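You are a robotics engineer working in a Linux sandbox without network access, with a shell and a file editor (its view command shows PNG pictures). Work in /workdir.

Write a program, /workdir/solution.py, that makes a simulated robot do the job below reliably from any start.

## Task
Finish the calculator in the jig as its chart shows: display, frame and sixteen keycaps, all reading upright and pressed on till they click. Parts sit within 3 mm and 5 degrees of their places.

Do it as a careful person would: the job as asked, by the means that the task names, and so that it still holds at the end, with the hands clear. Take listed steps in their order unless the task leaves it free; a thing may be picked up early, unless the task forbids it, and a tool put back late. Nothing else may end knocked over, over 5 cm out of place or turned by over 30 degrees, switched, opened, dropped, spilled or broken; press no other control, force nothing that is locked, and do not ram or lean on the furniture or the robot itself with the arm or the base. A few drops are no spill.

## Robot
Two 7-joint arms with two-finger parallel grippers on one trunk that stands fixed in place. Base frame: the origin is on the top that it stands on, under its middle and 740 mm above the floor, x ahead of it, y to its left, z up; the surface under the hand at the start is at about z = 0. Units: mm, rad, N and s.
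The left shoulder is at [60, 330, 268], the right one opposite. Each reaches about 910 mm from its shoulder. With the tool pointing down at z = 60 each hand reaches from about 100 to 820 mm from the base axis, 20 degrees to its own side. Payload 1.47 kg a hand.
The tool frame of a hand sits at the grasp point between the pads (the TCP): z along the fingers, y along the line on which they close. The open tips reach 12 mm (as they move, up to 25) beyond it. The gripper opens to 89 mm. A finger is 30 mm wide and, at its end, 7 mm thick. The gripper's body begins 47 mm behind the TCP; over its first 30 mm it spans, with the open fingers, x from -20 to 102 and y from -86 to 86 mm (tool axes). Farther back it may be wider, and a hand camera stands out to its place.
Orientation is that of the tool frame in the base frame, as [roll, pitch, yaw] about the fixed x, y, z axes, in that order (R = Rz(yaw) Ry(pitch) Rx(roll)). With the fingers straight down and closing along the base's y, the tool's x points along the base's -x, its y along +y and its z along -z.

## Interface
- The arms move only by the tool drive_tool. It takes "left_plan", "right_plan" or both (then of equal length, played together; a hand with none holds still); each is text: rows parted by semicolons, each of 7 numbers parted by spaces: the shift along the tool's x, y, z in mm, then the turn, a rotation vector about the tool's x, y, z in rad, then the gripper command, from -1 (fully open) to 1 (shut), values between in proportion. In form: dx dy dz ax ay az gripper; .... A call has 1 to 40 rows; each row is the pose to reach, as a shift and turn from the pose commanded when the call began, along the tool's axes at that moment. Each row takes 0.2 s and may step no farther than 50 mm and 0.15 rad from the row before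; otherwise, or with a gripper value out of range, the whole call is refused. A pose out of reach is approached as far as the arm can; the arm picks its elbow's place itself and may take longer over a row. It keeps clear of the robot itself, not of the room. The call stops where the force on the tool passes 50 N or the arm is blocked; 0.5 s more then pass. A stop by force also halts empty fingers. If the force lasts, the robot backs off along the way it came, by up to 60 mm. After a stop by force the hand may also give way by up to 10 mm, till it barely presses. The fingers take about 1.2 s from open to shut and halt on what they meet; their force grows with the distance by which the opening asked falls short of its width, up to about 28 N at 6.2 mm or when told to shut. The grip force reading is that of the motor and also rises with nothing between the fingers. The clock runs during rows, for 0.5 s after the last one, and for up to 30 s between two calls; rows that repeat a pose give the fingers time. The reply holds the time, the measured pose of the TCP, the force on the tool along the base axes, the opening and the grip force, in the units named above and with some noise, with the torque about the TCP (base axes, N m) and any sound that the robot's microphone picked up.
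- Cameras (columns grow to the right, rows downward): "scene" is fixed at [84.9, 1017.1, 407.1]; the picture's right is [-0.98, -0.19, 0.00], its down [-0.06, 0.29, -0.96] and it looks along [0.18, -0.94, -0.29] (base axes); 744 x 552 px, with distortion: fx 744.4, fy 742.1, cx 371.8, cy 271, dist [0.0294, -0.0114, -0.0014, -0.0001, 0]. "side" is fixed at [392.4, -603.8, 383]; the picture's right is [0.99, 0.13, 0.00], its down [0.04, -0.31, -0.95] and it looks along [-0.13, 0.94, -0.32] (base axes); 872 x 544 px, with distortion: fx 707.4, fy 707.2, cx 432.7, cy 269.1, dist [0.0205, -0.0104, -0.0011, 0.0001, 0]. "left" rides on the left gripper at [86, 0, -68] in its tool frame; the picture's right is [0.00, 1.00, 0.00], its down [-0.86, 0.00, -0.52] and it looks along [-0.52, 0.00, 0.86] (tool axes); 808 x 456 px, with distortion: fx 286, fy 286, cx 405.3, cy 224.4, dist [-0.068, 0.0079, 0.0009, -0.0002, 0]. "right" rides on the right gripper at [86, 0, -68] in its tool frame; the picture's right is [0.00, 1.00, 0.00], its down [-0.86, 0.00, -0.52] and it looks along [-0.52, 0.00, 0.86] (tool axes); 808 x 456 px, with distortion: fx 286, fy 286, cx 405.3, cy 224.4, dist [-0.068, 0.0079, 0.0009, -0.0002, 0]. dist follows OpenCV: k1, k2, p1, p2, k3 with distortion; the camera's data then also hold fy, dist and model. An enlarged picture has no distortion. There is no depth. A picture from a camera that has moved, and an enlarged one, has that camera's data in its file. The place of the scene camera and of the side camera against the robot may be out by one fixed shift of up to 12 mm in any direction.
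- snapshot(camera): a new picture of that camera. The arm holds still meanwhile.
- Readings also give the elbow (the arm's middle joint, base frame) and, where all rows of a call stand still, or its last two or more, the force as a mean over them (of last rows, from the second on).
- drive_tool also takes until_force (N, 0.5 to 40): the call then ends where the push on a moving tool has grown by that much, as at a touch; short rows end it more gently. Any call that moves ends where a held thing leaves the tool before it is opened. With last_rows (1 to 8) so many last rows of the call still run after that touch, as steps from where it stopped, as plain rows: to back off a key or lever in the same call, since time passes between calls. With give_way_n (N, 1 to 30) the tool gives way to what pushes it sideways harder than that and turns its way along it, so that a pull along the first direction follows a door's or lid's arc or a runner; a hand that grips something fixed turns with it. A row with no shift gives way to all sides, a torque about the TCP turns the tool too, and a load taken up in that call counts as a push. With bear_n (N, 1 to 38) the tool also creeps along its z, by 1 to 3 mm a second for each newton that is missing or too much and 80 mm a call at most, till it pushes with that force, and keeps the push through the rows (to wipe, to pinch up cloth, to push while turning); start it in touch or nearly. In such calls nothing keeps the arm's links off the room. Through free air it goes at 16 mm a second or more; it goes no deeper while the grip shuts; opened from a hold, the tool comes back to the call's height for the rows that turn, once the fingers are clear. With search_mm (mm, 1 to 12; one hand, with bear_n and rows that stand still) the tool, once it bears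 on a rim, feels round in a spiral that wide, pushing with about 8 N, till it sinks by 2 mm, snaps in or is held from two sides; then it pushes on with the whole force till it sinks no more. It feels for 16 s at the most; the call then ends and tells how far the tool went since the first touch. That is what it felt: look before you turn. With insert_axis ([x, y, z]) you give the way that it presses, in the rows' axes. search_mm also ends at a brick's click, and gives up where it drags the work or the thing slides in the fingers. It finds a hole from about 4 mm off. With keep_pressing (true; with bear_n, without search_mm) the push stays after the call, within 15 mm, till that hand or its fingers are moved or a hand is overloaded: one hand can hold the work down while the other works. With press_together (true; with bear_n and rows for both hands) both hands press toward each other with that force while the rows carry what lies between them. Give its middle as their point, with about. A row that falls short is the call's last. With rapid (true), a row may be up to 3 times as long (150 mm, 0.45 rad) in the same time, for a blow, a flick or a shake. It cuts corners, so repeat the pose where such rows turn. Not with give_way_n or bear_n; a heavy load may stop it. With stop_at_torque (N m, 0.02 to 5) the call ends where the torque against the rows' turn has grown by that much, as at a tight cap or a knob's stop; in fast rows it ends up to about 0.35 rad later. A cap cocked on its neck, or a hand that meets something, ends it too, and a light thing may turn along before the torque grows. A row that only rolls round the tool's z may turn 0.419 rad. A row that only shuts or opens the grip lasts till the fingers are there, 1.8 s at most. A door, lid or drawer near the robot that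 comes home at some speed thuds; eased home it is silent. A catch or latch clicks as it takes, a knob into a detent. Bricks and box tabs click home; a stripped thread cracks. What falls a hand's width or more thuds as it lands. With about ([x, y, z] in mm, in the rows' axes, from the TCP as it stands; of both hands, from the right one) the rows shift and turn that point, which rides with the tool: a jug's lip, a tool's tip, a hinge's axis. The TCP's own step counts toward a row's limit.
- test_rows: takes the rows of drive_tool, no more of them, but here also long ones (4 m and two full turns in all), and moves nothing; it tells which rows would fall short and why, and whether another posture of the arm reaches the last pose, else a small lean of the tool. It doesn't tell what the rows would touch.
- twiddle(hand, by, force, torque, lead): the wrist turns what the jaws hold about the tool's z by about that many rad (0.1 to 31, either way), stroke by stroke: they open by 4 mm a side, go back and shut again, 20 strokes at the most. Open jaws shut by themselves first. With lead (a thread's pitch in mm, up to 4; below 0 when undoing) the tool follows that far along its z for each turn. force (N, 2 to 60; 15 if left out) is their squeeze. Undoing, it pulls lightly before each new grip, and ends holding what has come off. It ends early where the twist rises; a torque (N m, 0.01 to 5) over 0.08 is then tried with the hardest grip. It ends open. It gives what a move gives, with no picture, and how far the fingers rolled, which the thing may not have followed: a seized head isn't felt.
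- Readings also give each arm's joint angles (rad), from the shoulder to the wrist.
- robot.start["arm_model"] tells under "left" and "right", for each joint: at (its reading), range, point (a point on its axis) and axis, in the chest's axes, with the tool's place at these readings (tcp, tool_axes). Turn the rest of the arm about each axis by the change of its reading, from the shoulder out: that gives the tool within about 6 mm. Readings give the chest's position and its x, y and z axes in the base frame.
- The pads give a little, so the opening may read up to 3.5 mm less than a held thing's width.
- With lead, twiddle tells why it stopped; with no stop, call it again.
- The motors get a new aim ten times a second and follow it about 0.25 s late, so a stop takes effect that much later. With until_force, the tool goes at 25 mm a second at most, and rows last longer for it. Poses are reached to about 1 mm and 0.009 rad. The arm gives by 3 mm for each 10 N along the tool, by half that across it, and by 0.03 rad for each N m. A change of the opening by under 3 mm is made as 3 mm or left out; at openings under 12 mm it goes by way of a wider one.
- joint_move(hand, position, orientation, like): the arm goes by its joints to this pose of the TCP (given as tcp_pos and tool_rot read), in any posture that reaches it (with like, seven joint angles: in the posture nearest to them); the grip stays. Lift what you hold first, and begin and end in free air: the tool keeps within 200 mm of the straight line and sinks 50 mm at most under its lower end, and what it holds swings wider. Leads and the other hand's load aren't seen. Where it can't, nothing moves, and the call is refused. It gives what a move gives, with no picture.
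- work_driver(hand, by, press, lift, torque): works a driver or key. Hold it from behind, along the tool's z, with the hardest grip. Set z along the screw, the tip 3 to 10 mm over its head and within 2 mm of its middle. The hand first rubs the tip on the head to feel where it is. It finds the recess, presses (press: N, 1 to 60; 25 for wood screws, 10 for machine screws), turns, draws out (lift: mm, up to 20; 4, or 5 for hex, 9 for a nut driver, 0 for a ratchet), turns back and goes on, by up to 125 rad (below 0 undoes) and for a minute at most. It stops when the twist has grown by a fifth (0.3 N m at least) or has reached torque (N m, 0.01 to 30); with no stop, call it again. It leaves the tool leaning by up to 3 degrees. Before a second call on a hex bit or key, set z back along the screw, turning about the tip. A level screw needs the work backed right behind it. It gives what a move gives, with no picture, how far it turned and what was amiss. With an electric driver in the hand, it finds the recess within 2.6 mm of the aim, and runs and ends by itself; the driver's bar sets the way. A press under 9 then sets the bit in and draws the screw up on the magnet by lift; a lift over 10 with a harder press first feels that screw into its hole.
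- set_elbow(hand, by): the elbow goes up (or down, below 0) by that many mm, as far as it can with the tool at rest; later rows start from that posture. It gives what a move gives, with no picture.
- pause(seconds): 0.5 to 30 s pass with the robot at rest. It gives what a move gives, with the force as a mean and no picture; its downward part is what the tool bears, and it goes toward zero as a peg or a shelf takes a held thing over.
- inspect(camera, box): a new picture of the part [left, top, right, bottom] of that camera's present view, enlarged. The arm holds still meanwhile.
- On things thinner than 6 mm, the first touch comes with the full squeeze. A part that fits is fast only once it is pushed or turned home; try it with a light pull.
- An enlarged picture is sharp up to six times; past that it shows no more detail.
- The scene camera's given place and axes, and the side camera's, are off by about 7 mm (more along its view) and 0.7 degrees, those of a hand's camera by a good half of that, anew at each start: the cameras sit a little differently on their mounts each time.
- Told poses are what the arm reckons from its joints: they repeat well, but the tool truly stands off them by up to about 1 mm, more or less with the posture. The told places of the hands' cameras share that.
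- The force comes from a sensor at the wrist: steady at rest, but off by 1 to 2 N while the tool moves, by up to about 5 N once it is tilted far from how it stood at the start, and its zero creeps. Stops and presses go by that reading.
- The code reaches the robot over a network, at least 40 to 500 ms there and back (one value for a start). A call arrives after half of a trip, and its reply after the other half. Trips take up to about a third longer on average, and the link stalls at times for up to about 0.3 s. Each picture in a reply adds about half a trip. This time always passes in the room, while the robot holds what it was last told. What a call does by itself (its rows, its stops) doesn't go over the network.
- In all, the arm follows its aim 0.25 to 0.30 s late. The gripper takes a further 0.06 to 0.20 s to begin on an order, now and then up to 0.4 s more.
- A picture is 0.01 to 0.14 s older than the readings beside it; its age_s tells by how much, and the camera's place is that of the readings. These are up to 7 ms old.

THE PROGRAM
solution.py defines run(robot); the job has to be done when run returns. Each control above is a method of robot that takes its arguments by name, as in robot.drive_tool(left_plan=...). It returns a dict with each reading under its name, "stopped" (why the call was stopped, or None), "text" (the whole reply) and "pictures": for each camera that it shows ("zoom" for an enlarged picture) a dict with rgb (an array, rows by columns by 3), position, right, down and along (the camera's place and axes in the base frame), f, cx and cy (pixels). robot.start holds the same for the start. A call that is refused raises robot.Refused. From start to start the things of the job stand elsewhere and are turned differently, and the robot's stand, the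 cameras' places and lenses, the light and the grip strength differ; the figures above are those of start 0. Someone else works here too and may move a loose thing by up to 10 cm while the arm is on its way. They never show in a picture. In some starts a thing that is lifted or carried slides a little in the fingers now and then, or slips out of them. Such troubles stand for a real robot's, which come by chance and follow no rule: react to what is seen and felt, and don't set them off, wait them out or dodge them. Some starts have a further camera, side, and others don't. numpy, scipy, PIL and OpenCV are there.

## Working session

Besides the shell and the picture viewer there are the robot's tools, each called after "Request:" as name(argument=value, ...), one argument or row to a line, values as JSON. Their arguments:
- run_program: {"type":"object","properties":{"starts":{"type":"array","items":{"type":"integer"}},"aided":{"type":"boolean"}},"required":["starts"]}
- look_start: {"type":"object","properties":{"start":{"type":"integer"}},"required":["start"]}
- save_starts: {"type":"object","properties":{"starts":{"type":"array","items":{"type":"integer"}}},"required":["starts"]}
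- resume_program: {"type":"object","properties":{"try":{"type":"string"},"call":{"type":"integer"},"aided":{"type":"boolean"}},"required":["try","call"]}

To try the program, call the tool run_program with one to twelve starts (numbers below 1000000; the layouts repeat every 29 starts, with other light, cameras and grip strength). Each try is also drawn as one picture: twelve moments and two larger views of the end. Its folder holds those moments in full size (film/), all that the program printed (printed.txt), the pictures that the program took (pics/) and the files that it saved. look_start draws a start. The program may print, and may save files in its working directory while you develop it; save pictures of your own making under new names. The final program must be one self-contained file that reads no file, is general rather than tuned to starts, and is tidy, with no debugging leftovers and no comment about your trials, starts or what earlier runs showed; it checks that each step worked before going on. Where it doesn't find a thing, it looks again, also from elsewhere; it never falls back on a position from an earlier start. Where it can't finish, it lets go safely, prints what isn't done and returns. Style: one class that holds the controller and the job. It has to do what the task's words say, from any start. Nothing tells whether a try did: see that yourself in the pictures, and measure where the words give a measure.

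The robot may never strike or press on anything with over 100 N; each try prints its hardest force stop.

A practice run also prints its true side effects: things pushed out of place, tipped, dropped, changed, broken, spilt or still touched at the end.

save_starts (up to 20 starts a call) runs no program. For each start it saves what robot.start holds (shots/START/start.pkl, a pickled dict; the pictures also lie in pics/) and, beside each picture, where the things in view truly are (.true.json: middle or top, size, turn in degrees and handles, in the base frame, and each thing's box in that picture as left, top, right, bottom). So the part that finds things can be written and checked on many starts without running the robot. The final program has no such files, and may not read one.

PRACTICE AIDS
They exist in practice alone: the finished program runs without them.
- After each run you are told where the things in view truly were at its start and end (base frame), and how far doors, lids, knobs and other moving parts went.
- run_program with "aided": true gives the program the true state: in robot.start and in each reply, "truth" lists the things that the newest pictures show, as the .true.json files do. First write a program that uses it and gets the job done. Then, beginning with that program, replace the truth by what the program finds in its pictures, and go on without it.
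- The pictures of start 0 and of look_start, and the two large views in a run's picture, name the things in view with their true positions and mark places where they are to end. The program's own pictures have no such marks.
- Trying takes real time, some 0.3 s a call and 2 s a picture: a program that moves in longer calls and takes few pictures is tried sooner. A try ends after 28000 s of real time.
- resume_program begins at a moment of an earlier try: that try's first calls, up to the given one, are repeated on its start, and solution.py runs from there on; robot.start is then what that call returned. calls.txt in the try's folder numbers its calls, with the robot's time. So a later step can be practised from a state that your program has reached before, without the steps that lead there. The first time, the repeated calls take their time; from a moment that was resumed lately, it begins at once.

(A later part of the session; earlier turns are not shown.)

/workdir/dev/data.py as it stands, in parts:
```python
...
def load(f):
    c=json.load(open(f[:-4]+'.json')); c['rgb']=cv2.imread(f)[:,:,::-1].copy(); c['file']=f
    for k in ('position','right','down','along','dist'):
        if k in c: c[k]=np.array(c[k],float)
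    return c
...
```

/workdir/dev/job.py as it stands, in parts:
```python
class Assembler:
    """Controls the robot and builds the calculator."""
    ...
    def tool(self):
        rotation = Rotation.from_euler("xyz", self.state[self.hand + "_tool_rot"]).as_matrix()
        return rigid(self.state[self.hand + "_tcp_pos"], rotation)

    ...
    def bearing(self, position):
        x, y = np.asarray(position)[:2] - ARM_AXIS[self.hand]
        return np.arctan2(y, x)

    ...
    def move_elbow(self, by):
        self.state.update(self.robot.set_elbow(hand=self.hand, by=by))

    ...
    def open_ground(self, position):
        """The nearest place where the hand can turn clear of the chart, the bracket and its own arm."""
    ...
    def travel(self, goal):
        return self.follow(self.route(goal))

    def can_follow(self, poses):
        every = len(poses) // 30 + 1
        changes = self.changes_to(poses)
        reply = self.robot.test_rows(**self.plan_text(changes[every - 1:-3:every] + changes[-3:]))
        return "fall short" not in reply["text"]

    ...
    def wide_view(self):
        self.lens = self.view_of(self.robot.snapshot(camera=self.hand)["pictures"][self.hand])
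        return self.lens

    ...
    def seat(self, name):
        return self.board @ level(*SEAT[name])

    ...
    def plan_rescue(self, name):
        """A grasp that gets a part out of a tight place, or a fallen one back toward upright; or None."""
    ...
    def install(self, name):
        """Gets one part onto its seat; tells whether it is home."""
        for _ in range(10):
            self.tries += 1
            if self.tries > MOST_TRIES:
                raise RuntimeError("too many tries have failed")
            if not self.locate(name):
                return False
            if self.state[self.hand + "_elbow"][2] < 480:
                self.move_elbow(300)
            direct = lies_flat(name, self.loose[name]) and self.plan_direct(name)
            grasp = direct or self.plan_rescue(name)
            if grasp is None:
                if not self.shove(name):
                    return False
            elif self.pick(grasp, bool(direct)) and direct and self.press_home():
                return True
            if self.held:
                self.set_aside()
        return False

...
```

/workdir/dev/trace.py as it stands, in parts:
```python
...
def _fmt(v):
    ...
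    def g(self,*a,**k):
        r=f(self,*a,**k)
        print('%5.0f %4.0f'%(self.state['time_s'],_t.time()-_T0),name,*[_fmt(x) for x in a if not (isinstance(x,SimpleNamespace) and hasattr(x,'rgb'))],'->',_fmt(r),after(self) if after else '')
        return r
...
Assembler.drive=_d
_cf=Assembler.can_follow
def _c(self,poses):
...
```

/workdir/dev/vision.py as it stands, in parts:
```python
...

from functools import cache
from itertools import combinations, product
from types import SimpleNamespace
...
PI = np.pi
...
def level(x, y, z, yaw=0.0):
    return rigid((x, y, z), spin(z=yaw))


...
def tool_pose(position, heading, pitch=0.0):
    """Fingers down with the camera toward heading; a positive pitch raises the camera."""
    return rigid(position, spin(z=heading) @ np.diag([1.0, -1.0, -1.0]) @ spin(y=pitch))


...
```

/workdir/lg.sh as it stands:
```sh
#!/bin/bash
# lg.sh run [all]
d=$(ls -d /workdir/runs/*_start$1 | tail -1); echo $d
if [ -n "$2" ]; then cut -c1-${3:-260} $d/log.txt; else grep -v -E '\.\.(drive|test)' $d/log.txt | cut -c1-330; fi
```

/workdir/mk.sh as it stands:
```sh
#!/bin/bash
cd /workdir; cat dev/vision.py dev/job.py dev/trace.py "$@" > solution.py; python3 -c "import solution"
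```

```bash
cd /workdir; for s in 219 45 74; do echo == $s; awk '/install 3 /{p=1} p{print} /install - /{p=0}' runs/036_start$s/log.txt | awk '/plan_direct - .*G\(/{exit} {print}' | cut -c1-250 | sed -e 's/test_rows//' | head -50; done
```

```text
== 219
  479  471 install 3 -> True 
  479  471 plan_direct - -> None 
           ..test <[ 86.1 255.3  32.9] h-1.40 p-0.50> left hand would fall short: row 17, 18 (row 17: the arm would meet the robot's body; short by 12.0 mm and 0.0 rad; no clear posture reaches the last pose from here)
           ..test <[ 86.7 252.2  30.9] h-1.40 p-0.65> left hand would fall short: row 19 (row 19: the arm would meet the robot's body; short by 5.0 mm and 0.0 rad; no clear posture reaches the last pose from here)
           ..test <[ 88.8 247.8  32.9] h-1.40 p-0.50> left hand would fall short: row 17 (row 17: the arm would meet the robot's body; short by 12.0 mm and 0.0 rad; another posture of the arm reaches the last pose)
  479  494 plan_rescue - -> G(- w19.0 [-1.21  0.   23.41] r-0.61/0.0) 
  498      ..drive 23  <[226.1 177.8 102.3] h-0.85 p0.00> F [0.2, 0.1, 0.0] w 26.0 q [ 1.2 -0.8 -0.6  3.  -0.5  0.9  0.2] elb 501.1 
  501      ..drive 12  <[ 94.  218.1  65.8] h-1.40 p-0.66> F [-1.0, -0.1, 0.6] w 26.0 q [ 1.7 -0.3 -0.4  2.9 -0.2  1.2  0.1] elb 561.9 
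  502      ..drive 1  <[ 91.5 235.6  44.8] h-1.39 p-0.65> F [-0.9, 0.3, 0.5] w 26.0 q [ 1.7 -0.3 -0.4  3.  -0.2  1.1  0.1] elb 561.9 
  504      ..drive 4 {'until_force': 6} <[ 91.2 244.6  31.4] h-1.40 p-0.65> F [-1.0, -0.2, 0.6] w 26.0 q [ 1.7 -0.3 -0.4  3.  -0.2  1.   0.1] elb 562.8 
  505      ..drive 3  <[ 91.2 244.6  31.5] h-1.40 p-0.65> F [-0.8, -0.2, 0.7] w 18.8 q [ 1.7 -0.3 -0.4  3.  -0.2  1.   0.1] elb 562.8 
  507      ..drive 4  <[ 91.6 240.7  36.2] h-1.40 p-0.65> F [-0.5, 0.2, 0.4] w 18.8 q [ 1.7 -0.3 -0.4  3.  -0.2  1.1  0.1] elb 563.0 
  507  503 comes_free 0.5 -> True 
  508      ..drive 3  <[ 94.  227.9  54.5] h-1.40 p-0.65> F [-1.1, -0.1, 0.2] w 18.8 q [ 1.7 -0.3 -0.4  2.9 -0.2  1.1  0.1] elb 562.1 
  508  504 pick G(- w19.0 [-1.21  0.   23.41] r-0.61/0.0) False -> True 
  508  505 plan_release -> <[200.   80.2  15. ] h2.08 p-0.00> 
  514      ..drive 23  <[216.6  50.9  84. ] h-1.06 p-0.43> F [-0.4, 0.2, 0.7] w 18.8 q [ 1.7  0.1 -0.6  2.4  0.1  1.1 -0.1] elb 555.1 
  515      ..drive 4  <[216.4  50.6  56.6] h-1.06 p-0.65> F [-0.9, 0.0, 0.8] w 18.8 q [ 1.7  0.4 -0.6  2.2  0.2  1.3 -0.2] elb 522.0 
  516      ..drive 1  <[207.2  67.4  39. ] h-1.06 p-0.65> F [-0.6, 0.1, 0.8] w 18.8 q [ 1.7  0.4 -0.6  2.3  0.2  1.2 -0.2] elb 523.0 
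  518      STOPPED <[207.6  67.1  31.1] h-1.06 p-0.65> stopped in row 6 (left hand): the force on the tool changed by as much as was asked; the commanded pose now li
  518      ..drive 6 {'until_force': 3} <[207.6  67.1  31.1] h-1.06 p-0.65> F [-0.6, 0.0, 1.3] w 18.8 q [ 1.7  0.4 -0.6  2.3  0.2  1.2 -0.2] elb 519.0 ["stopped in row 6 (left hand): the force on the tool changed by as much as was asked; the commande
  519      ..drive 2  <[207.6  67.1  31.1] h-1.06 p-0.65> F [-0.9, 0.2, 0.8] w 26.0 q [ 1.7  0.4 -0.6  2.3  0.2  1.2 -0.2] elb 519.0 
  520      ..drive 4  <[218.6  47.4  61.2] h-1.06 p-0.65> F [-0.8, 0.6, 0.8] w 26.0 q [ 1.6  0.4 -0.6  2.2  0.2  1.3 -0.2] elb 522.0 
  520  512 set_aside -> None 
== 45
  434  413 install 3 -> True 
  434  413 plan_direct - -> None 
           ..test <[ 85.9 255.   32.9] h-1.40 p-0.50> left hand would fall short: row 17, 18 (row 17: the arm would meet the robot's body; short by 15.0 mm and 0.0 rad; no clear posture reaches the last pose from here)
           ..test <[ 86.5 251.9  30.9] h-1.40 p-0.65> left hand would fall short: row 19 (row 19: the arm would meet the robot's body; short by 5.0 mm and 0.0 rad; no clear posture reaches the last pose from here)
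           ..test <[ 88.5 247.5  32.9] h-1.40 p-0.50> left hand would fall short: row 17 (row 17: the arm would meet the robot's body; short by 15.0 mm and 0.0 rad; another posture of the arm reaches the last pose)
  434  431 plan_rescue - -> G(- w19.0 [-1.21  0.   23.41] r-0.61/0.0) 
  451      ..drive 23  <[226.6 177.4 102.9] h-0.85 p0.00> F [0.1, 0.2, 0.1] w 26.0 q [ 1.3 -0.9 -0.7  3.  -0.6  1.   0.4] elb 486.0 
  454      ..drive 12  <[ 93.1 218.6  66.3] h-1.40 p-0.65> F [0.0, 0.3, 0.4] w 26.0 q [ 1.9 -0.4 -0.7  2.9 -0.2  1.2  0.2] elb 555.8 
  455      ..drive 1  <[ 91.4 234.5  45.7] h-1.40 p-0.66> F [0.0, 0.1, 0.1] w 26.0 q [ 1.9 -0.3 -0.7  3.  -0.3  1.1  0.1] elb 558.8 
  457      ..drive 4 {'until_force': 6} <[ 89.4 245.6  30.7] h-1.41 p-0.64> F [-0.1, 0.2, 0.5] w 26.0 q [ 1.9 -0.3 -0.7  3.  -0.3  1.   0.1] elb 560.0 
  458      ..drive 3  <[ 88.9 245.4  30.7] h-1.41 p-0.64> F [0.0, 0.1, 0.3] w 18.8 q [ 1.9 -0.3 -0.7  3.  -0.3  1.   0.1] elb 560.0 
  460      ..drive 4  <[ 89.8 241.4  35.2] h-1.41 p-0.64> F [0.0, 0.4, -0.1] w 18.8 q [ 1.9 -0.3 -0.7  3.  -0.3  1.1  0.1] elb 558.9 
  460  439 comes_free 0.1 -> True 
  461      ..drive 3  <[ 91.9 228.5  53.3] h-1.40 p-0.64> F [-0.1, 0.4, 0.1] w 18.8 q [ 1.9 -0.4 -0.7  2.9 -0.3  1.2  0.2] elb 555.8 
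  461  439 pick G(- w19.0 [-1.21  0.   23.41] r-0.61/0.0) False -> True 
  461  440 plan_release -> <[200.   79.9  15. ] h2.08 p-0.00> 
  467      ..drive 23  <[215.4  49.4  83.6] h-1.06 p-0.43> F [-0.2, 0.2, 0.2] w 18.8 q [ 2.   0.1 -0.9  2.4  0.1  1.1 -0.1] elb 554.1 
  468      ..drive 4  <[216.8  51.3  56.8] h-1.06 p-0.65> F [-0.1, 0.3, 0.3] w 18.8 q [ 1.9  0.5 -0.9  2.2  0.3  1.3 -0.3] elb 510.8 
  469      ..drive 1  <[207.   67.9  38.4] h-1.06 p-0.65> F [-0.2, 0.4, -0.1] w 18.8 q [ 1.9  0.5 -0.8  2.2  0.3  1.3 -0.3] elb 513.1 
  471      STOPPED <[207.4  65.8  30.4] h-1.06 p-0.65> stopped in row 5 (left hand): the force on the tool changed by as much as was asked; the commanded pose now li
  471      ..drive 5 {'until_force': 3} <[207.4  65.8  30.4] h-1.06 p-0.65> F [0.1, 0.1, 0.4] w 18.8 q [ 1.9  0.5 -0.8  2.2  0.3  1.2 -0.3] elb 508.1 ["stopped in row 5 (left hand): the force on the tool changed by as much as was asked; the commanded
  472      ..drive 2  <[207.4  65.9  30.4] h-1.05 p-0.65> F [0.0, 0.3, -0.1] w 26.4 q [ 1.9  0.5 -0.8  2.2  0.3  1.2 -0.3] elb 508.1 
  474      ..drive 4  <[219.1  46.   61. ] h-1.05 p-0.65> F [-0.1, 0.3, 0.0] w 26.4 q [ 1.9  0.5 -0.8  2.2  0.3  1.3 -0.3] elb 512.0 
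  474  448 set_aside -> None 
== 74
  425  342 install 3 -> True 
  425  343 plan_direct - -> None 
           ..test <[ 87.4 255.8  32.9] h-1.40 p-0.50> left hand would fall short: row 18 (row 18: the arm would meet the robot's body; short by 8.0 mm and 0.0 rad; no clear posture reaches the last pose from here)
           ..test <[ 88.  252.8  30.9] h-1.40 p-0.65> left hand would fall short: row 19 (row 19: the arm would meet the robot's body; short by 5.0 mm and 0.0 rad; no clear posture reaches the last pose from here)
  425  361 plan_rescue - -> G(- w19.0 [-0.96  0.   23.24] r-0.48/0.0) 
  443      ..drive 23  <[227.2 178.7  97.3] h-0.84 p-0.00> F [0.4, 0.5, -0.1] w 25.9 q [ 1.1 -0.8 -0.5  3.  -0.4  0.9  0.2] elb 510.0 
  446      ..drive 11  <[ 93.6 229.2  67.4] h-1.40 p-0.51> F [0.5, 0.4, -0.2] w 25.9 q [ 1.6 -0.6 -0.3  3.  -0.2  1.2  0.1] elb 539.0 
  447      ..drive 1  <[ 90.8 238.8  51.2] h-1.40 p-0.50> F [0.2, 0.2, 0.2] w 25.9 q [ 1.6 -0.6 -0.3  3.1 -0.2  1.1  0.1] elb 541.0 
  449  366 move_elbow -40 -> None -0.92
  449      ..drive 1  <[ 90.7 240.   50.4] h-1.40 p-0.50> F [-0.3, 0.3, 0.2] w 25.9 q [ 2.  -0.8 -0.9  3.1 -0.6  1.2  0.4] elb 502.9 
  450  367 move_elbow -60 -> None -1.2
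  451      ..drive 1  <[ 90.3 239.6  50.2] h-1.40 p-0.50> F [0.2, 0.1, -0.2] w 25.9 q [ 2.2 -1.  -1.2  3.  -0.8  1.4  0.6] elb 444.2 
  453  368 move_elbow 200 -> None -0.76
  453      ..drive 1  <[ 90.3 239.6  50. ] h-1.40 p-0.50> F [0.2, 0.1, 0.2] w 25.9 q [ 1.9 -0.7 -0.8  3.1 -0.5  1.2  0.3] elb 520.1 
  454      ..drive 4 {'until_force': 6} <[ 90.3 239.6  50.1] h-1.40 p-0.50> F [0.2, 0.1, 0.3] w 25.9 q [ 1.9 -0.7 -0.8  3.1 -0.5  1.2  0.3] elb 520.1 
  455  369 move_elbow -40 -> None -1.06
  456      ..drive 4 {'until_force': 6} <[ 90.2 239.7  50.1] h-1.40 p-0.50> F [0.0, 0.2, 0.2] w 25.9 q [ 2.1 -0.9 -1.1  3.1 -0.7  1.3  0.5] elb 480.0 
  457  370 move_elbow -60 -> None -1.26
  458      ..drive 4 {'until_force': 6} <[ 90.2 239.8  50.1] h-1.40 p-0.50> F [0.0, 0.2, 0.3] w 25.9 q [ 2.3 -1.1 -1.3  3.  -0.9  1.5  0.7] elb 417.1 
  460  370 move_elbow 200 -> None -0.7
  460      ..drive 4 {'until_force': 6} <[ 90.4 239.8  49.7] h-1.40 p-0.50> F [0.3, 0.1, 0.0] w 25.9 q [ 1.9 -0.7 -0.7  3.1 -0.5  1.2  0.3] elb 524.8 
  461      ..drive 2  <[ 90.5 239.8  49.7] h-1.40 p-0.50> F [0.4, 0.1, 0.0] w 25.9 q [ 1.9 -0.7 -0.7  3.1 -0.5  1.2  0.3] elb 524.8 
  462      ..drive 3  <[ 93.  224.2  79.8] h-1.40 p-0.50> F [0.1, 0.1, 0.1] w 25.9 q [ 1.9 -0.7 -0.6  3.  -0.4  1.3  0.3] elb 516.9 
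  462  372 pick G(- w19.0 [-0.96  0.   23.24] r-0.48/0.0) False -> False 
  468      ..drive 23  <[228.  179.9 125. ] h-2.32 p-0.00> F [0.1, 0.0, -0.1] w 88.8 q [ 1.6 -1.2 -0.9  2.9 -0.8  1.3 -0.9] elb 413.1 
  470      ..drive 8  <[229.8 181.9 150. ] h-3.12 p0.00> F [0.1, 0.3, 0.0] w 88.8 q [ 1.7 -1.3 -0.9  2.9 -0.9  1.5 -1.6] elb 367.9 
  474      ..drive 15  <[229.5 181.8 150. ] h-1.52 p0.01> F [0.0, 0.1, 0.1] w 88.8 q [ 1.4 -1.1 -0.7  2.9 -0.6  1.3 -0.3] elb 443.9 
  478      ..drive 15  <[228.8 182.1 149.9] h0.08 p0.01> F [0.1, 0.0, -0.3] w 88.8 q [ 1.1 -0.9 -0.4  2.9 -0.4  1.1  1.1] elb 484.8 
  481      ..drive 15  <[229.5 181.4 150.7] h1.68 p-0.00> F [0.2, -0.1, 0.2] w 88.8 q [ 0.8 -0.9 -0.   2.9 -0.   1.1  2.4] elb 499.0 
           box - 0.68 [ 88.8 258.2   9.5]
  481  391 all_round - [ 88. 260.  13.] -> (array([ 88.8, 258.2,   9.5]), 'tilt 1') true [88.0, 259.0, 7.0] tilt 0
  481  401 plan_rescue - -> G(- w19.0 [-2.72  0.   21.42] r-0.61/0.0) 
  500      ..drive 23  <[225.6 177.9 102.5] h-0.84 p-0.00> F [0.0, -0.1, 0.1] w 25.6 q [ 1.2 -0.8 -0.6  3.  -0.6  0.9  0.3] elb 496.0 
  503      ..drive 12  <[ 95.5 216.9  66.2] h-1.39 p-0.67> F [0.3, 0.1, 0.1] w 25.6 q [ 1.8 -0.3 -0.5  2.9 -0.2  1.2  0.1] elb 561.2 
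  504      ..drive 1  <[ 92.1 231.9  45. ] h-1.40 p-0.66> F [0.4, 0.1, 0.3] w 25.6 q [ 1.8 -0.3 -0.5  3.  -0.2  1.1  0.1] elb 562.3 
  506      ..drive 4 {'until_force': 6} <[ 91.5 242.6  31.3] h-1.39 p-0.66> F [0.3, 0.4, 0.4] w 25.6 q [ 1.8 -0.2 -0.5  3.  -0.2  1.   0.1] elb 562.9 
  507      ..drive 3  <[ 91.5 242.6  31.4] h-1.39 p-0.66> F [0.2, 0.4, 0.8] w 19.2 q [ 1.8 -0.2 -0.5  3.  -0.2  1.   0.1] elb 562.9 
  509      ..drive 4  <[ 91.9 239.2  36.2] h-1.39 p-0.66> F [0.2, 0.4, 0.0] w 19.2 q [ 1.8 -0.3 -0.5  3.  -0.2  1.1  0.1] elb 563.0 
  509  407 comes_free 0.3 -> True 
  510      ..drive 3  <[ 94.1 225.2  54.2] h-1.39 p-0.66> F [-0.4, 0.4, 0.0] w 19.2 q [ 1.8 -0.3 -0.5  2.9 -0.2  1.2  0.1] elb 562.0 
  510  407 pick G(- w19.0 [-2.72  0.   21.42] r-0.61/0.0) False -> True 
  510  408 plan_release -> <[200.   80.1  15.5] h-2.63 p0.00> 
  516      ..drive 23  <[216.2  50.7  82. ] h-1.06 p-0.43> F [0.1, 0.4, 0.0] w 19.2 q [ 1.8  0.1 -0.7  2.4  0.1  1.1 -0.1] elb 554.8 
  517      ..drive 4  <[216.6  51.3  54.9] h-1.06 p-0.65> F [-0.1, 0.2, 0.3] w 19.2 q [ 1.7  0.4 -0.7  2.2  0.2  1.3 -0.2] elb 518.0 
  518      ..drive 1  <[206.7  66.8  37.5] h-1.06 p-0.65> F [0.3, 0.4, 0.2] w 19.2 q [ 1.7  0.4 -0.7  2.2  0.2  1.2 -0.2] elb 519.0 
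  520      STOPPED <[207.   66.9  31.2] h-1.06 p-0.65> stopped in row 6 (left hand): the force on the tool changed by as much as was asked; the commanded pose now li
  520      ..drive 6 {'until_force': 3} <[207.   66.9  31.2] h-1.06 p-0.65> F [0.4, 0.0, 0.8] w 19.2 q [ 1.7  0.4 -0.7  2.2  0.3  1.2 -0.2] elb 515.8 ["stopped in row 6 (left hand): the force on the tool changed by as much as was asked; the commanded
  521      ..drive 2  <[207.   67.   31.2] h-1.06 p-0.65> F [-0.1, 0.2, 0.0] w 25.9 q [ 1.7  0.4 -0.7  2.3  0.3  1.2 -0.2] elb 516.0 
  522      ..drive 4  <[218.3  46.9  61.6] h-1.06 p-0.65> F [0.1, 0.1, -0.2] w 25.9 q [ 1.7  0.4 -0.7  2.2  0.2  1.3 -0.2] elb 520.1 
  522  414 set_aside -> None 
```

```bash
cd /workdir; python3 - <<'E'
import itertools
L=[l.split() for l in open('/workdir/runs/035_start219/calls.txt')][275:]
print(' '.join('%s@%.0f:%s×%d'%(g[0][0],float(g[0][1]),k[:4],len(g)) for k,g in ((k,list(g)) for k,g in itertools.groupby(L,key=lambda l:l[3]))))
E
grep -E "calibrate|find_chart" runs/036_start219/log.txt
```

```text
276@363:driv×2 278@365:test×2 280@367:driv×1 281@368:insp×1 282@369:driv×3 285@372:insp×1 286@374:driv×3 289@378:insp×1 290@379:driv×5 295@385:set_×1 296@396:test×4 300@397:set_×1 301@409:test×7 308@415:driv×2 310@417:insp×1 311@418:driv×5 316@425:test×1 317@427:driv×5 322@436:insp×1 323@440:driv×1 324@440:insp×1 325@444:driv×1 326@444:insp×1 327@447:driv×1 328@447:insp×1 329@455:set_×1 330@460:test×9 339@466:driv×7 346@475:test×6 352@478:driv×5 357@486:insp×1 358@490:driv×1 359@490:insp×1 360@494:driv×1 361@494:insp×1 362@498:driv×2 364@499:set_×1 365@500:driv×1 366@501:set_×1 367@502:driv×1 368@503:set_×1 369@503:driv×1 370@511:set_×1 371@517:test×19 390@524:driv×7 397@532:test×1 398@535:driv×6 404@546:insp×1 405@550:driv×1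 406@550:insp×1 407@553:driv×1 408@553:insp×1 409@557:driv×1 410@557:insp×1 411@561:set_×1 412@562:test×28 440@570:driv×2 442@572:insp×1 443@573:driv×3 446@576:insp×1 447@578:driv×3 450@583:insp×1 451@584:driv×7 458@592:set_×1 459@601:test×1 460@605:driv×1 461@605:insp×1 462@606:driv×5 467@612:test×1 468@616:driv×5 473@622:test×2 475@624:driv×1 476@624:insp×1 477@625:driv×3 480@628:insp×1 481@629:driv×5 486@638:set_×1 487@639:driv×1 488@640:set_×1 489@641:driv×1 490@642:set_×1 491@643:driv×1 492@643:test×1 493@645:driv×5 498@652:set_×1 499@653:test×18 517@655:driv×1 518@655:insp×1 519@656:driv×3 522@660:insp×1 523@661:driv×3 526@666:insp×1 527@667:driv×5 532@672:set_×1 533@672:test×10 543@678:driv×2 545@680:insp×1 546@681:driv×3 549@684:insp×1 550@686:driv×4 554@693:insp×1 555@695:driv×7 562@702:set_×1 563@703:test×2 565@705:driv×1 566@705:insp×1 567@706:driv×3 570@709:insp×1 571@711:driv×4 575@719:insp×1 576@720:driv×5 581@725:set_×1 582@732:test×4 586@735:driv×1 587@735:insp×1 588@736:driv×1
   34   45 calibrate -> None (array([258.58, 220.16]), np.float64(-0.0009), array([ 1.955, -1.896, -2.857, -0.004,  0.001,  0.001]))
   41   52 find_chart -> None (array([223.3, -23.7]), np.float64(-0.008))
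```

```bash
cd /workdir; cat > dev/x_state.py <<'E'

def _build(s):
    s.board=level(258.58,220.16,0,-0.0009); s.mount=np.array([1.955,-1.896,-2.857,-0.004,0.001,0.001])
    s.chart=s.board@level(223.3,-23.7,0,-0.008)
    s.opening=s.state['left_width']
    print('q',s.state['left_joint angles'],s.state['left_elbow'],_fmt(s.tool()))
    s.wide_view()
    for n in ['display','frame']+list('789/456x123'): s.seated[n]=s.seat(n)
    s.clicks=13
    s.loose={'C':level(67,217,13,np.radians(-143+90))}
    s.move_elbow(300); print('q',s.state['left_joint angles'],s.state['left_elbow'])
    for d in ((0,0),(0,1),(0,-1),(1,0),(-1,0)):
        s.loose['-']=level(88+d[0],259+d[1],13,np.radians(100))
        s.plan_rescue('-')
    raise SystemExit
Assembler.build=_build
E
./mk.sh dev/x_state.py
```

```text
(no output)
```

Request:
resume_program(
  try="035_start219",
  call=294,
  aided=true,
)

```text
start 219: the program ran to its end; ended at 446 s after 28 calls; force stops 0; side effects: none; picture: runs/037_start219/film.png
truly, at the start (base frame, mm): display module middle [349.0, 473.0, 6.0], turned 10.0 degrees; display frame middle [374.0, 6.0, 7.0], turned -106.0 degrees; seven keycap middle [271.0, 358.0, 7.0], turned -90.0 degrees; eight keycap middle [444.0, 281.0, 7.0], turned -97.0 degrees; nine keycap middle [446.0, 122.0, 7.0], turned 140.0 degrees; divide keycap middle [305.0, 421.0, 7.0], turned 114.0 degrees; four keycap middle [184.0, 96.0, 7.0], turned 114.0 degrees; five keycap middle [168.0, 442.0, 7.0], turned -140.0 degrees; six keycap middle [123.0, 114.0, 7.0], turned -63.0 degrees; times keycap middle [242.0, 107.0, 7.0], turned 83.0 degrees; one keycap middle [109.0, 414.0, 7.0], turned -115.0 degrees; two keycap middle [331.0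, 340.0, 7.0], turned -109.0 degrees; three keycap middle [390.0, 412.0, 7.0], turned -93.0 degrees; minus keycap middle [88.0, 259.0, 7.0], turned 10.0 degrees; clear keycap middle [67.0, 217.0, 7.0], turned -143.0 degrees; zero keycap middle [164.0, 322.0, 7.0], turned 32.0 degrees
truly, at the end (base frame, mm): display module middle [358.0, 220.0, 27.0], turned -90.0 degrees; display frame middle [358.0, 220.0, 28.0], turned 90.0 degrees; seven keycap middle [302.0, 262.0, 32.0], turned -90.0 degrees; eight keycap middle [302.0, 234.0, 32.0], turned -90.0 degrees; nine keycap middle [302.0, 206.0, 32.0], turned -90.0 degrees; divide keycap middle [302.0, 178.0, 32.0], turned -89.0 degrees; four keycap middle [273.0, 262.0, 32.0], turned -90.0 degrees; five keycap middle [273.0, 234.0, 32.0], turned -90.0 degrees; six keycap middle [273.0, 206.0, 32.0], turned -90.0 degrees; times keycap middle [273.0, 178.0, 32.0], turned -90.0 degrees; one keycap middle [244.0, 262.0, 32.0], turned -90.0 degrees; two keycap middle [244.0, 234.0, 32.0], turned -90.0 degrees; three keycap middle [244.0, 206.0, 32.0], turned -90.0 degrees; minus keycap middle [88.0, 259.0, 7.0], turned 10.0 degrees; clear keycap middle [67.0, 217.0, 7.0], turned -143.0 degrees; zero keycap middle [164.0, 322.0, 7.0], turned 32.0 degrees
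```

```bash
cd /workdir; ./lg.sh 219 all 260
```

```text
/workdir/runs/037_start219
q [2.866, 1.166, -2.061, 2.998, 1.035, 1.223, 1.424] [-176.8, 215.1, 406.0] <[243.7 207.4  85.5] h1.57 p-0.00>
  385  170 move_elbow 300 -> None -2.24
q [3.037, 0.951, -2.241, 3.025, 0.843, 1.016, 1.569] [-153.9, 266.0, 465.1]
           ..test <[ 87.3 254.7  32.9] h-1.40 p-0.50> left hand would fall short: row 16, 17, 18 (row 16: joint 1, 2 at its end (1 is at the shoulder); short by 22.0 mm and 0.122 rad; no clear posture reaches the last pose from here)
           ..test <[ 87.9 251.6  30.9] h-1.40 p-0.65> left hand would fall short: row 17, 18, 19 (row 17: joint 1 at its end (1 is at the shoulder); short by 14.0 mm and 0.07 rad; no clear posture reaches the last pose from here)
           ..test <[ 90.1 247.2  32.9] h-1.40 p-0.50> left hand would fall short: row 16, 17, 18 (row 16: joint 1, 2 at its end (1 is at the shoulder); short by 22.0 mm and 0.122 rad; another posture of the arm reaches the last pose)
           ..test <[ 90.6 244.1  30.9] h-1.40 p-0.65> left hand would fall short: row 17, 18, 19 (row 17: joint 1 at its end (1 is at the shoulder); short by 14.0 mm and 0.07 rad; another posture of the arm reaches the last pose)
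  385  186 plan_rescue - -> None 
           ..test <[ 87.3 255.7  32.9] h-1.40 p-0.50> left hand would fall short: row 16, 17, 18 (row 16: joint 1, 2 at its end (1 is at the shoulder); short by 22.0 mm and 0.122 rad; no clear posture reaches the last pose from here)
           ..test <[ 87.9 252.6  30.9] h-1.40 p-0.65> left hand would fall short: row 17, 18, 19 (row 17: joint 1 at its end (1 is at the shoulder); short by 14.0 mm and 0.07 rad; no clear posture reaches the last pose from here)
           ..test <[ 90.1 248.2  32.9] h-1.40 p-0.50> left hand would fall short: row 16, 17, 18 (row 16: joint 1, 2 at its end (1 is at the shoulder); short by 22.0 mm and 0.122 rad; another posture of the arm reaches the last pose)
           ..test <[ 90.6 245.1  30.9] h-1.40 p-0.65> left hand would fall short: row 17, 18, 19 (row 17: joint 1 at its end (1 is at the shoulder); short by 14.0 mm and 0.07 rad; another posture of the arm reaches the last pose)
  385  203 plan_rescue - -> None 
           ..test <[ 87.4 253.7  30.4] h-1.40 p-0.50> left hand would fall short: row 16, 17, 18 (row 16: joint 1, 2 at its end (1 is at the shoulder); short by 22.0 mm and 0.122 rad; no clear posture reaches the last pose from here)
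           ..test <[ 88.  250.6  30.9] h-1.40 p-0.65> left hand would fall short: row 17, 18, 19 (row 17: joint 1 at its end (1 is at the shoulder); short by 14.0 mm and 0.07 rad; no clear posture reaches the last pose from here)
           ..test <[ 84.3 250.6  30.9] h-1.66 p-0.65> left hand would fall short: row 17, 18, 19, 20 (row 17: joint 1 at its end (1 is at the shoulder); short by 18.0 mm and 0.087 rad; no clear posture reaches the last pose from here)
           ..test <[ 84.5 253.7  32.9] h-1.66 p-0.50> left hand would fall short: row 16, 17, 18, 19 (row 16: joint 1, 2 at its end (1 is at the shoulder); short by 9.0 mm and 0.035 rad; no clear posture reaches the last pose from here)
           ..test <[ 90.1 246.2  30.4] h-1.40 p-0.50> left hand would fall short: row 16, 17, 18 (row 16: joint 1, 2 at its end (1 is at the shoulder); short by 22.0 mm and 0.122 rad; another posture of the arm reaches the last pose)
           ..test <[ 90.6 243.1  30.9] h-1.40 p-0.65> left hand would fall short: row 17, 18, 19 (row 17: joint 1 at its end (1 is at the shoulder); short by 14.0 mm and 0.07 rad; another posture of the arm reaches the last pose)
           ..test <[ 86.7 243.   30.9] h-1.66 p-0.65> left hand would fall short: row 17, 18, 19, 20 (row 17: joint 1 at its end (1 is at the shoulder); short by 18.0 mm and 0.087 rad; another posture of the arm reaches the last pose)
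           ..test <[ 87.  246.1  32.9] h-1.66 p-0.50> left hand would fall short: row 16, 17, 18, 19 (row 16: joint 1, 2 at its end (1 is at the shoulder); short by 9.0 mm and 0.035 rad; no clear posture reaches the last pose from here; it does with the tool t
  385  223 plan_rescue - -> None 
           ..test <[ 88.3 254.7  32.9] h-1.40 p-0.50> left hand would fall short: row 16, 17, 18 (row 16: joint 1, 2 at its end (1 is at the shoulder); short by 21.0 mm and 0.122 rad; no clear posture reaches the last pose from here)
           ..test <[ 88.9 251.6  30.9] h-1.40 p-0.65> left hand would fall short: row 17, 18, 19 (row 17: joint 1 at its end (1 is at the shoulder); short by 14.0 mm and 0.07 rad; no clear posture reaches the last pose from here)
           ..test <[ 91.  255.6  30.4] h-1.13 p-0.50> left hand would fall short: row 16, 17 (row 16: joint 1, 2 at its end (1 is at the shoulder); short by 41.0 mm and 0.0 rad; no clear posture reaches the last pose from here)
           ..test <[ 91.1 247.2  32.9] h-1.40 p-0.50> left hand would fall short: row 16, 17, 18 (row 16: joint 1, 2 at its end (1 is at the shoulder); short by 21.0 mm and 0.122 rad; another posture of the arm reaches the last pose)
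           ..test <[ 91.6 244.1  30.9] h-1.40 p-0.65> left hand would fall short: row 17, 18, 19 (row 17: joint 1 at its end (1 is at the shoulder); short by 14.0 mm and 0.07 rad; another posture of the arm reaches the last pose)
           ..test <[ 94.1 248.2  30.4] h-1.13 p-0.50> left hand would fall short: row 16, 17 (row 16: joint 1, 2 at its end (1 is at the shoulder); short by 41.0 mm and 0.0 rad; no clear posture reaches the last pose from here)
  385  241 plan_rescue - -> None 
           ..test <[ 86.4 254.7  32.9] h-1.40 p-0.50> left hand would fall short: row 16, 17, 18 (row 16: joint 1, 2 at its end (1 is at the shoulder); short by 23.0 mm and 0.14 rad; no clear posture reaches the last pose from here)
           ..test <[ 87.  251.7  30.9] h-1.40 p-0.65> left hand would fall short: row 17, 18, 19 (row 17: joint 1, 2 at its end (1 is at the shoulder); short by 10.0 mm and 0.052 rad; no clear posture reaches the last pose from here)
           ..test <[ 89.1 247.2  32.9] h-1.40 p-0.50> left hand would fall short: row 16, 17, 18 (row 16: joint 1, 2 at its end (1 is at the shoulder); short by 23.0 mm and 0.14 rad; another posture of the arm reaches the last pose)
           ..test <[ 89.6 244.1  30.9] h-1.40 p-0.65> left hand would fall short: row 17, 18, 19 (row 17: joint 1, 2 at its end (1 is at the shoulder); short by 10.0 mm and 0.052 rad; another posture of the arm reaches the last pose)
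  385  258 plan_rescue - -> None 
```

```bash
cd /workdir; python3 - <<'E'
import glob,re,numpy as np
for f in sorted(glob.glob('runs/02[5-9]*/log.txt')+glob.glob('runs/03[0-6]*/log.txt')):
    Q=[];T=[]
    for l in open(f):
        m=re.search(r' q \[([^\]]*)\] elb ([\d.]+)',l)
        if m: Q.append([float(x) for x in m[1].split()]+[float(m[2])]); T.append(l.split()[0])
    Q=np.array(Q[3:])
    if len(Q)<5: continue
    bad=abs(Q[:,2])>1.6
    print(f[5:-8],'n',len(Q),'|q3|>1.6: %d'%bad.sum(),'q3 %.1f..%.1f'%(Q[:,2].min(),Q[:,2].max()),'q1 %.1f..%.1f'%(Q[:,0].min(),Q[:,0].max()),'minelb %.0f'%Q[:,7].min(), ('from t=%s to %s'%(T[3+np.where(bad)[0][0]],T[3+np.where(bad)[0][-1]])) if bad.any() else '')
E
python3 - <<'E'
import pickle,glob
f=sorted(glob.glob('/workdir/shots/*/start.pkl'))
for x in f[:40:6]:
    s=pickle.load(open(x,'rb')); print(x,s['left_joint angles'],s['left_tcp_pos'])
for j in s['arm_model']['left']['joints'] if 'joints' in s['arm_model']['left'] else [s['arm_model']['left']]: print(j)
E
```

```text
025_start59 n 267 |q3|>1.6: 4 q3 -1.8..0.7 q1 -1.6..1.8 minelb 390 from t=279 to 284
025_start64 n 356 |q3|>1.6: 20 q3 -2.1..0.8 q1 -1.3..2.9 minelb 242 from t=508 to 1097
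025_start65 n 261 |q3|>1.6: 0 q3 -1.6..1.1 q1 -1.1..2.2 minelb 395 
025_start66 n 263 |q3|>1.6: 53 q3 -0.4..2.5 q1 -2.5..1.1 minelb 470 from t=131 to 314
025_start71 n 262 |q3|>1.6: 77 q3 -2.4..0.9 q1 -0.8..3.1 minelb 346 from t=164 to 578
025_start76 n 548 |q3|>1.6: 190 q3 -1.7..2.6 q1 -3.0..2.2 minelb 143 from t=585 to 1291
025_start80 n 258 |q3|>1.6: 34 q3 -2.3..0.9 q1 -0.4..2.9 minelb 394 from t=437 to 588
025_start81 n 299 |q3|>1.6: 0 q3 -1.4..0.8 q1 -0.8..1.7 minelb 332 
025_start82 n 266 |q3|>1.6: 0 q3 -1.4..0.8 q1 -1.5..1.7 minelb 366 
025_start83 n 494 |q3|>1.6: 5 q3 -1.8..1.5 q1 -1.8..2.2 minelb 304 from t=125 to 134
025_start84 n 269 |q3|>1.6: 0 q3 -1.5..0.6 q1 -0.5..2.0 minelb 313 
025_start86 n 362 |q3|>1.6: 117 q3 -1.4..2.7 q1 -3.0..1.1 minelb 230 from t=208 to 610
026_start60 n 269 |q3|>1.6: 75 q3 -2.5..0.5 q1 -1.0..2.7 minelb 381 from t=105 to 274
026_start61 n 267 |q3|>1.6: 96 q3 -2.9..0.7 q1 -1.5..2.6 minelb 343 from t=359 to 567
026_start67 n 257 |q3|>1.6: 0 q3 -1.5..0.7 q1 -1.5..1.0 minelb 398 
026_start69 n 308 |q3|>1.6: 6 q3 -1.8..1.2 q1 -1.1..2.4 minelb 414 from t=603 to 612
026_start70 n 272 |q3|>1.6: 93 q3 -2.5..1.1 q1 -1.2..3.1 minelb 279 from t=425 to 712
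026_start72 n 304 |q3|>1.6: 59 q3 -2.3..1.0 q1 -1.0..3.1 minelb 356 from t=154 to 542
026_start73 n 278 |q3|>1.6: 5 q3 -1.8..1.2 q1 -1.2..1.8 minelb 386 from t=377 to 383
026_start75 n 363 |q3|>1.6: 16 q3 -1.9..0.9 q1 -0.9..3.1 minelb 384 from t=787 to 855
026_start76 n 390 |q3|>1.6: 5 q3 -1.9..0.6 q1 -0.6..2.2 minelb 361 from t=213 to 218
026_start79 n 263 |q3|>1.6: 0 q3 -1.4..0.9 q1 -1.5..1.7 minelb 436 
026_start83 n 280 |q3|>1.6: 0 q3 -1.4..0.8 q1 -1.5..1.3 minelb 392 
027_start100 n 317 |q3|>1.6: 5 q3 -1.9..1.0 q1 -0.5..2.4 minelb 392 from t=273 to 279
027_start103 n 302 |q3|>1.6: 3 q3 -1.7..0.6 q1 -0.9..2.2 minelb 155 from t=562 to 566
027_start104 n 301 |q3|>1.6: 16 q3 -1.9..0.9 q1 -0.7..3.1 minelb 362 from t=423 to 508
027_start105 n 299 |q3|>1.6: 2 q3 -1.7..1.5 q1 -1.2..2.2 minelb 359 from t=375 to 377
027_start107 n 305 |q3|>1.6: 250 q3 -0.1..2.7 q1 -2.6..0.8 minelb 402 from t=160 to 704
027_start114 n 296 |q3|>1.6: 48 q3 -2.3..0.8 q1 -0.7..3.1 minelb 256 from t=350 to 854
027_start87 n 263 |q3|>1.6: 13 q3 -2.0..0.8 q1 -0.8..2.9 minelb 320 from t=477 to 514
027_start88 n 246 |q3|>1.6: 12 q3 -2.4..0.7 q1 -1.5..2.1 minelb 370 from t=219 to 546
027_start91 n 275 |q3|>1.6: 6 q3 -1.8..0.8 q1 -0.6..2.8 minelb 299 from t=536 to 653
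027_start92 n 337 |q3|>1.6: 0 q3 -1.6..0.8 q1 -1.5..1.6 minelb 427 
027_start93 n 257 |q3|>1.6: 6 q3 -1.9..0.6 q1 -1.0..2.0 minelb 294 from t=509 to 516
027_start97 n 276 |q3|>1.6: 16 q3 -1.2..2.1 q1 -1.4..1.8 minelb 372 from t=226 to 509
028_start116 n 32 |q3|>1.6: 0 q3 -0.3..0.8 q1 -0.9..0.7 minelb 503 
028_start117 n 117 |q3|>1.6: 0 q3 -1.3..0.7 q1 -1.5..0.6 minelb 493 
028_start118 n 121 |q3|>1.6: 6 q3 -0.7..2.0 q1 -1.9..0.1 minelb 428 from t=283 to 292
028_start119 n 145 |q3|>1.6: 0 q3 -1.1..1.2 q1 -2.2..0.2 minelb 466 
028_start120 n 45 |q3|>1.6: 0 q3 -0.8..1.0 q1 -0.8..1.4 minelb 460 
028_start121 n 120 |q3|>1.6: 0 q3 -0.9..0.8 q1 -1.5..0.8 minelb 486 
028_start122 n 101 |q3|>1.6: 13 q3 -0.7..2.7 q1 -2.4..0.6 minelb 465 from t=347 to 384
028_start123 n 56 |q3|>1.6: 0 q3 -0.9..1.0 q1 -1.1..1.5 minelb 443 
029_start124 n 47 |q3|>1.6: 0 q3 -0.2..0.8 q1 -0.6..1.0 minelb 476 
029_start125 n 77 |q3|>1.6: 0 q3 -0.7..0.7 q1 -1.5..0.4 minelb 457 
029_start126 n 47 |q3|>1.6: 0 q3 -0.9..0.8 q1 -0.8..1.0 minelb 487 
029_start127 n 63 |q3|>1.6: 0 q3 -1.6..0.9 q1 -0.9..1.2 minelb 447 
029_start128 n 33 |q3|>1.6: 0 q3 -1.5..0.9 q1 -0.9..1.1 minelb 480 
029_start129 n 47 |q3|>1.6: 0 q3 -0.7..0.7 q1 -0.6..1.3 minelb 416 
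029_start130 n 42 |q3|>1.6: 0 q3 -0.0..1.0 q1 -1.1..0.6 minelb 456 
029_start131 n 45 |q3|>1.6: 0 q3 -0.6..0.8 q1 -0.8..0.7 minelb 500 
030_start116 n 239 |q3|>1.6: 0 q3 -1.0..0.8 q1 -0.9..0.9 minelb 477 
030_start117 n 121 |q3|>1.6: 0 q3 -1.3..0.7 q1 -1.5..0.7 minelb 475 
030_start118 n 143 |q3|>1.6: 0 q3 -0.8..0.7 q1 -1.5..0.2 minelb 513 
030_start119 n 134 |q3|>1.6: 58 q3 -2.7..0.7 q1 -1.5..2.6 minelb 440 from t=304 to 610
030_start120 n 136 |q3|>1.6: 0 q3 -0.2..1.2 q1 -0.8..0.9 minelb 431 
030_start123 n 112 |q3|>1.6: 65 q3 0.0..2.7 q1 -1.9..0.6 minelb 460 from t=224 to 507
031_start116 n 90 |q3|>1.6: 0 q3 -1.3..1.2 q1 -1.0..1.7 minelb 413 
031_start121 n 108 |q3|>1.6: 0 q3 -0.9..0.8 q1 -1.5..0.8 minelb 485 
031_start122 n 122 |q3|>1.6: 0 q3 -0.7..0.8 q1 -1.0..0.7 minelb 496 
031_start124 n 97 |q3|>1.6: 4 q3 -1.9..1.1 q1 -0.9..1.3 minelb 392 from t=227 to 232
031_start125 n 133 |q3|>1.6: 48 q3 -2.7..0.7 q1 -1.5..2.5 minelb 430 from t=402 to 610
031_start126 n 129 |q3|>1.6: 0 q3 -0.3..0.8 q1 -0.8..0.9 minelb 502 
031_start127 n 132 |q3|>1.6: 0 q3 -0.4..1.1 q1 -0.9..1.0 minelb 501 
031_start128 n 166 |q3|>1.6: 3 q3 -1.3..1.8 q1 -1.1..2.5 minelb 253 from t=416 to 419
032_start116 n 78 |q3|>1.6: 0 q3 -0.0..1.6 q1 -1.1..-0.0 minelb 367 
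033_start124 n 64 |q3|>1.6: 7 q3 -1.9..0.6 q1 -0.6..1.1 minelb 472 from t=310 to 341
036_start219 n 305 |q3|>1.6: 3 q3 -1.8..0.8 q1 -1.1..2.3 minelb 195 from t=636 to 639
036_start45 n 311 |q3|>1.6: 6 q3 -1.8..0.8 q1 -1.2..2.7 minelb 159 from t=535 to 600
036_start74 n 325 |q3|>1.6: 6 q3 -1.8..0.7 q1 -1.1..2.7 minelb 207 from t=584 to 648
/workdir/shots/0/start.pkl [-0.899, -0.445, 0.332, 2.08, 0.141, 1.485, 2.531] [376.0, 489.9, 354.5]
/workdir/shots/14/start.pkl [-0.632, -0.421, 0.19, 2.094, 0.077, 1.463, 2.676] [389.0, 465.1, 349.4]
/workdir/shots/2/start.pkl [-1.52, -0.258, -0.026, 2.171, -0.007, 1.23, 1.597] [68.4, 730.4, 276.0]
/workdir/shots/25/start.pkl [-1.531, -0.26, -0.017, 2.164, -0.005, 1.237, 1.595] [67.6, 730.5, 278.8]
/workdir/shots/30/start.pkl [-1.518, -0.262, -0.028, 1.951, -0.007, 1.45, 1.599] [67.2, 730.4, 354.0]
/workdir/shots/36/start.pkl [-1.117, -0.469, 0.724, 2.307, 0.326, 1.216, 2.578] [418.6, 432.0, 250.1]
/workdir/shots/6/start.pkl [-0.808, -0.702, 0.314, 2.246, 0.202, 1.571, 2.578] [329.6, 420.2, 353.8]
{'at': [-0.80844, -0.7011, 0.31486, 2.24554, 0.20316, 1.57149, 2.57715], 'range': [[-3.05433, 3.05433], [-2.02458, 2.05949], [-3.05433, 3.05433], [-0.05236, 3.15905], [-3.05433, 3.05433], [-1.65806, 3.10669], [-3.05433, 3.05433]], 'point': [[60.0, 330.0, 0.0], [60.0, 330.0, 0.0], [-70.5, 193.3, 223.9], [-32.4, 209.7, 256.1], [265.2, 379.7, 332.6], [265.2, 379.7, 332.6], [329.6, 420.2, 235.6]], 'axis': [[0.0, 0.0, -1.0], [-0.7232, 0.6907, 0.0], [0.4455, 0.4664, -0.7642], [-0.5242, 0.8279, 0.1997], [-0.845, -0.5347, -0.0015], [-0.5347, 0.845, -0.002], [-0.0017, 0.0013, 1.0]], 'slides': [False, False, False, False, False, False, False], 'tcp': [329.8, 420.0, 85.9], 'tool_axes': [[-1.0, 0.0003, -0.0017], [0.0003, 1.0, -0.0013], [0.0017, -0.0013,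 -1.0]]}
```

```bash
cd /workdir; python3 - <<'E'
p='dev/job.py'; s=open(p).read()
old="""            if self.state[self.hand + "_elbow"][2] < 480:
                self.move_elbow(300)
"""
assert old in s
s=s.replace(old,"            self.straighten_arm()\n")
old="""    def can_follow(self, poses):
"""
new='''    def straighten_arm(self):
        """Brings an elbow that has drifted down or round the shoulder back up, where the arm has most reach."""
        place = self.open_ground((*self.tool()[:2, 3], 250))
        heading = self.bearing(place)
        if abs(self.state[self.hand + "_joint angles"][2]) > 1.2:
            self.travel(tool_pose(place, heading))
            with suppress(self.robot.Refused):
                self.state.update(self.robot.joint_move(
                    hand=self.hand, position=place.tolist(), orientation=[PI, 0, heading],
                    like=[-heading, -0.5, 0, 2.4, 0, 1.4, 0]))
        if self.state[self.hand + "_elbow"][2] < 480:
            self.move_elbow(300)

'''
s=s.replace(old,new+old)
open(p,'w').write(s)
p='dev/vision.py'; s=open(p).read()
s=s.replace("from functools import cache\n","from contextlib import suppress\nfrom functools import cache\n")
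open(p,'w').write(s)
p='dev/trace.py'; s=open(p).read()
s=s.replace("_cf=Assembler.can_follow","""_sa=Assembler.straighten_arm
def _saa(s):
    rob=s.robot
    class P:
        def __getattr__(_,n): return getattr(rob,n)
        def joint_move(_,**k):
            q=np.round(s.state['left_joint angles'],1); t=s.state['time_s']
            try: o=rob.joint_move(**k)
            except rob.Refused as e: print('%5.0f joint_move REFUSED'%t,q,e); raise
            print('%5.0f joint_move'%t,_fmt(s.tool()),q,'->',np.round(o['left_joint angles'],1),o['left_tcp_pos'],'%.1fs'%(o['time_s']-t),o['stopped'],o['left_width'],[l for l in o['text'].split('\\n') if not l.startswith(('left','right','chest','time_s'))]); return o
    s.robot=P()
    try: _sa(s)
    finally: s.robot=rob
Assembler.straighten_arm=_saa
_cf=Assembler.can_follow""")
open(p,'w').write(s)
p='dev/x_state.py'; s=open(p).read()
s=s[:s.index("    s.move_elbow(300)")]+"""    s.loose['-']=level(88,259,13,np.radians(100))
    s.install('-')
    raise SystemExit
Assembler.build=_build
"""
open(p,'w').write(s)
E
./mk.sh dev/x_state.py
```

```text
(no output)
```

Request:
resume_program(
  try="035_start219",
  call=294,
  aided=true,
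)

```text
start 219: the program ran to its end; ended at 509 s after 61 calls; force stops 0; side effects: none; picture: runs/038_start219/film.png
truly, at the start (base frame, mm): display module middle [349.0, 473.0, 6.0], turned 10.0 degrees; display frame middle [374.0, 6.0, 7.0], turned -106.0 degrees; seven keycap middle [271.0, 358.0, 7.0], turned -90.0 degrees; eight keycap middle [444.0, 281.0, 7.0], turned -97.0 degrees; nine keycap middle [446.0, 122.0, 7.0], turned 140.0 degrees; divide keycap middle [305.0, 421.0, 7.0], turned 114.0 degrees; four keycap middle [184.0, 96.0, 7.0], turned 114.0 degrees; five keycap middle [168.0, 442.0, 7.0], turned -140.0 degrees; six keycap middle [123.0, 114.0, 7.0], turned -63.0 degrees; times keycap middle [242.0, 107.0, 7.0], turned 83.0 degrees; one keycap middle [109.0, 414.0, 7.0], turned -115.0 degrees; two keycap middle [331.0, 340.0, 7.0], turned -109.0 degrees; three keycap middle [390.0, 412.0, 7.0], turned -93.0 degrees; minus keycap middle [88.0, 259.0, 7.0], turned 10.0 degrees; clear keycap middle [67.0, 217.0, 7.0], turned -143.0 degrees; zero keycap middle [164.0, 322.0, 7.0], turned 32.0 degrees
truly, at the end (base frame, mm): display module middle [358.0, 220.0, 27.0], turned -90.0 degrees; display frame middle [358.0, 220.0, 28.0], turned 90.0 degrees; seven keycap middle [302.0, 262.0, 32.0], turned -90.0 degrees; eight keycap middle [302.0, 234.0, 32.0], turned -90.0 degrees; nine keycap middle [302.0, 206.0, 32.0], turned -90.0 degrees; divide keycap middle [302.0, 178.0, 32.0], turned -89.0 degrees; four keycap middle [273.0, 262.0, 32.0], turned -90.0 degrees; five keycap middle [273.0, 234.0, 32.0], turned -90.0 degrees; six keycap middle [273.0, 206.0, 32.0], turned -90.0 degrees; times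 keycap middle [273.0, 178.0, 32.0], turned -90.0 degrees; one keycap middle [244.0, 262.0, 32.0], turned -90.0 degrees; two keycap middle [244.0, 234.0, 32.0], turned -90.0 degrees; three keycap middle [244.0, 206.0, 32.0], turned -90.0 degrees; minus keycap middle [244.0, 178.0, 32.0], turned -90.0 degrees; clear keycap middle [67.0, 217.0, 7.0], turned -143.0 degrees; zero keycap middle [164.0, 322.0, 7.0], turned 32.0 degrees
```

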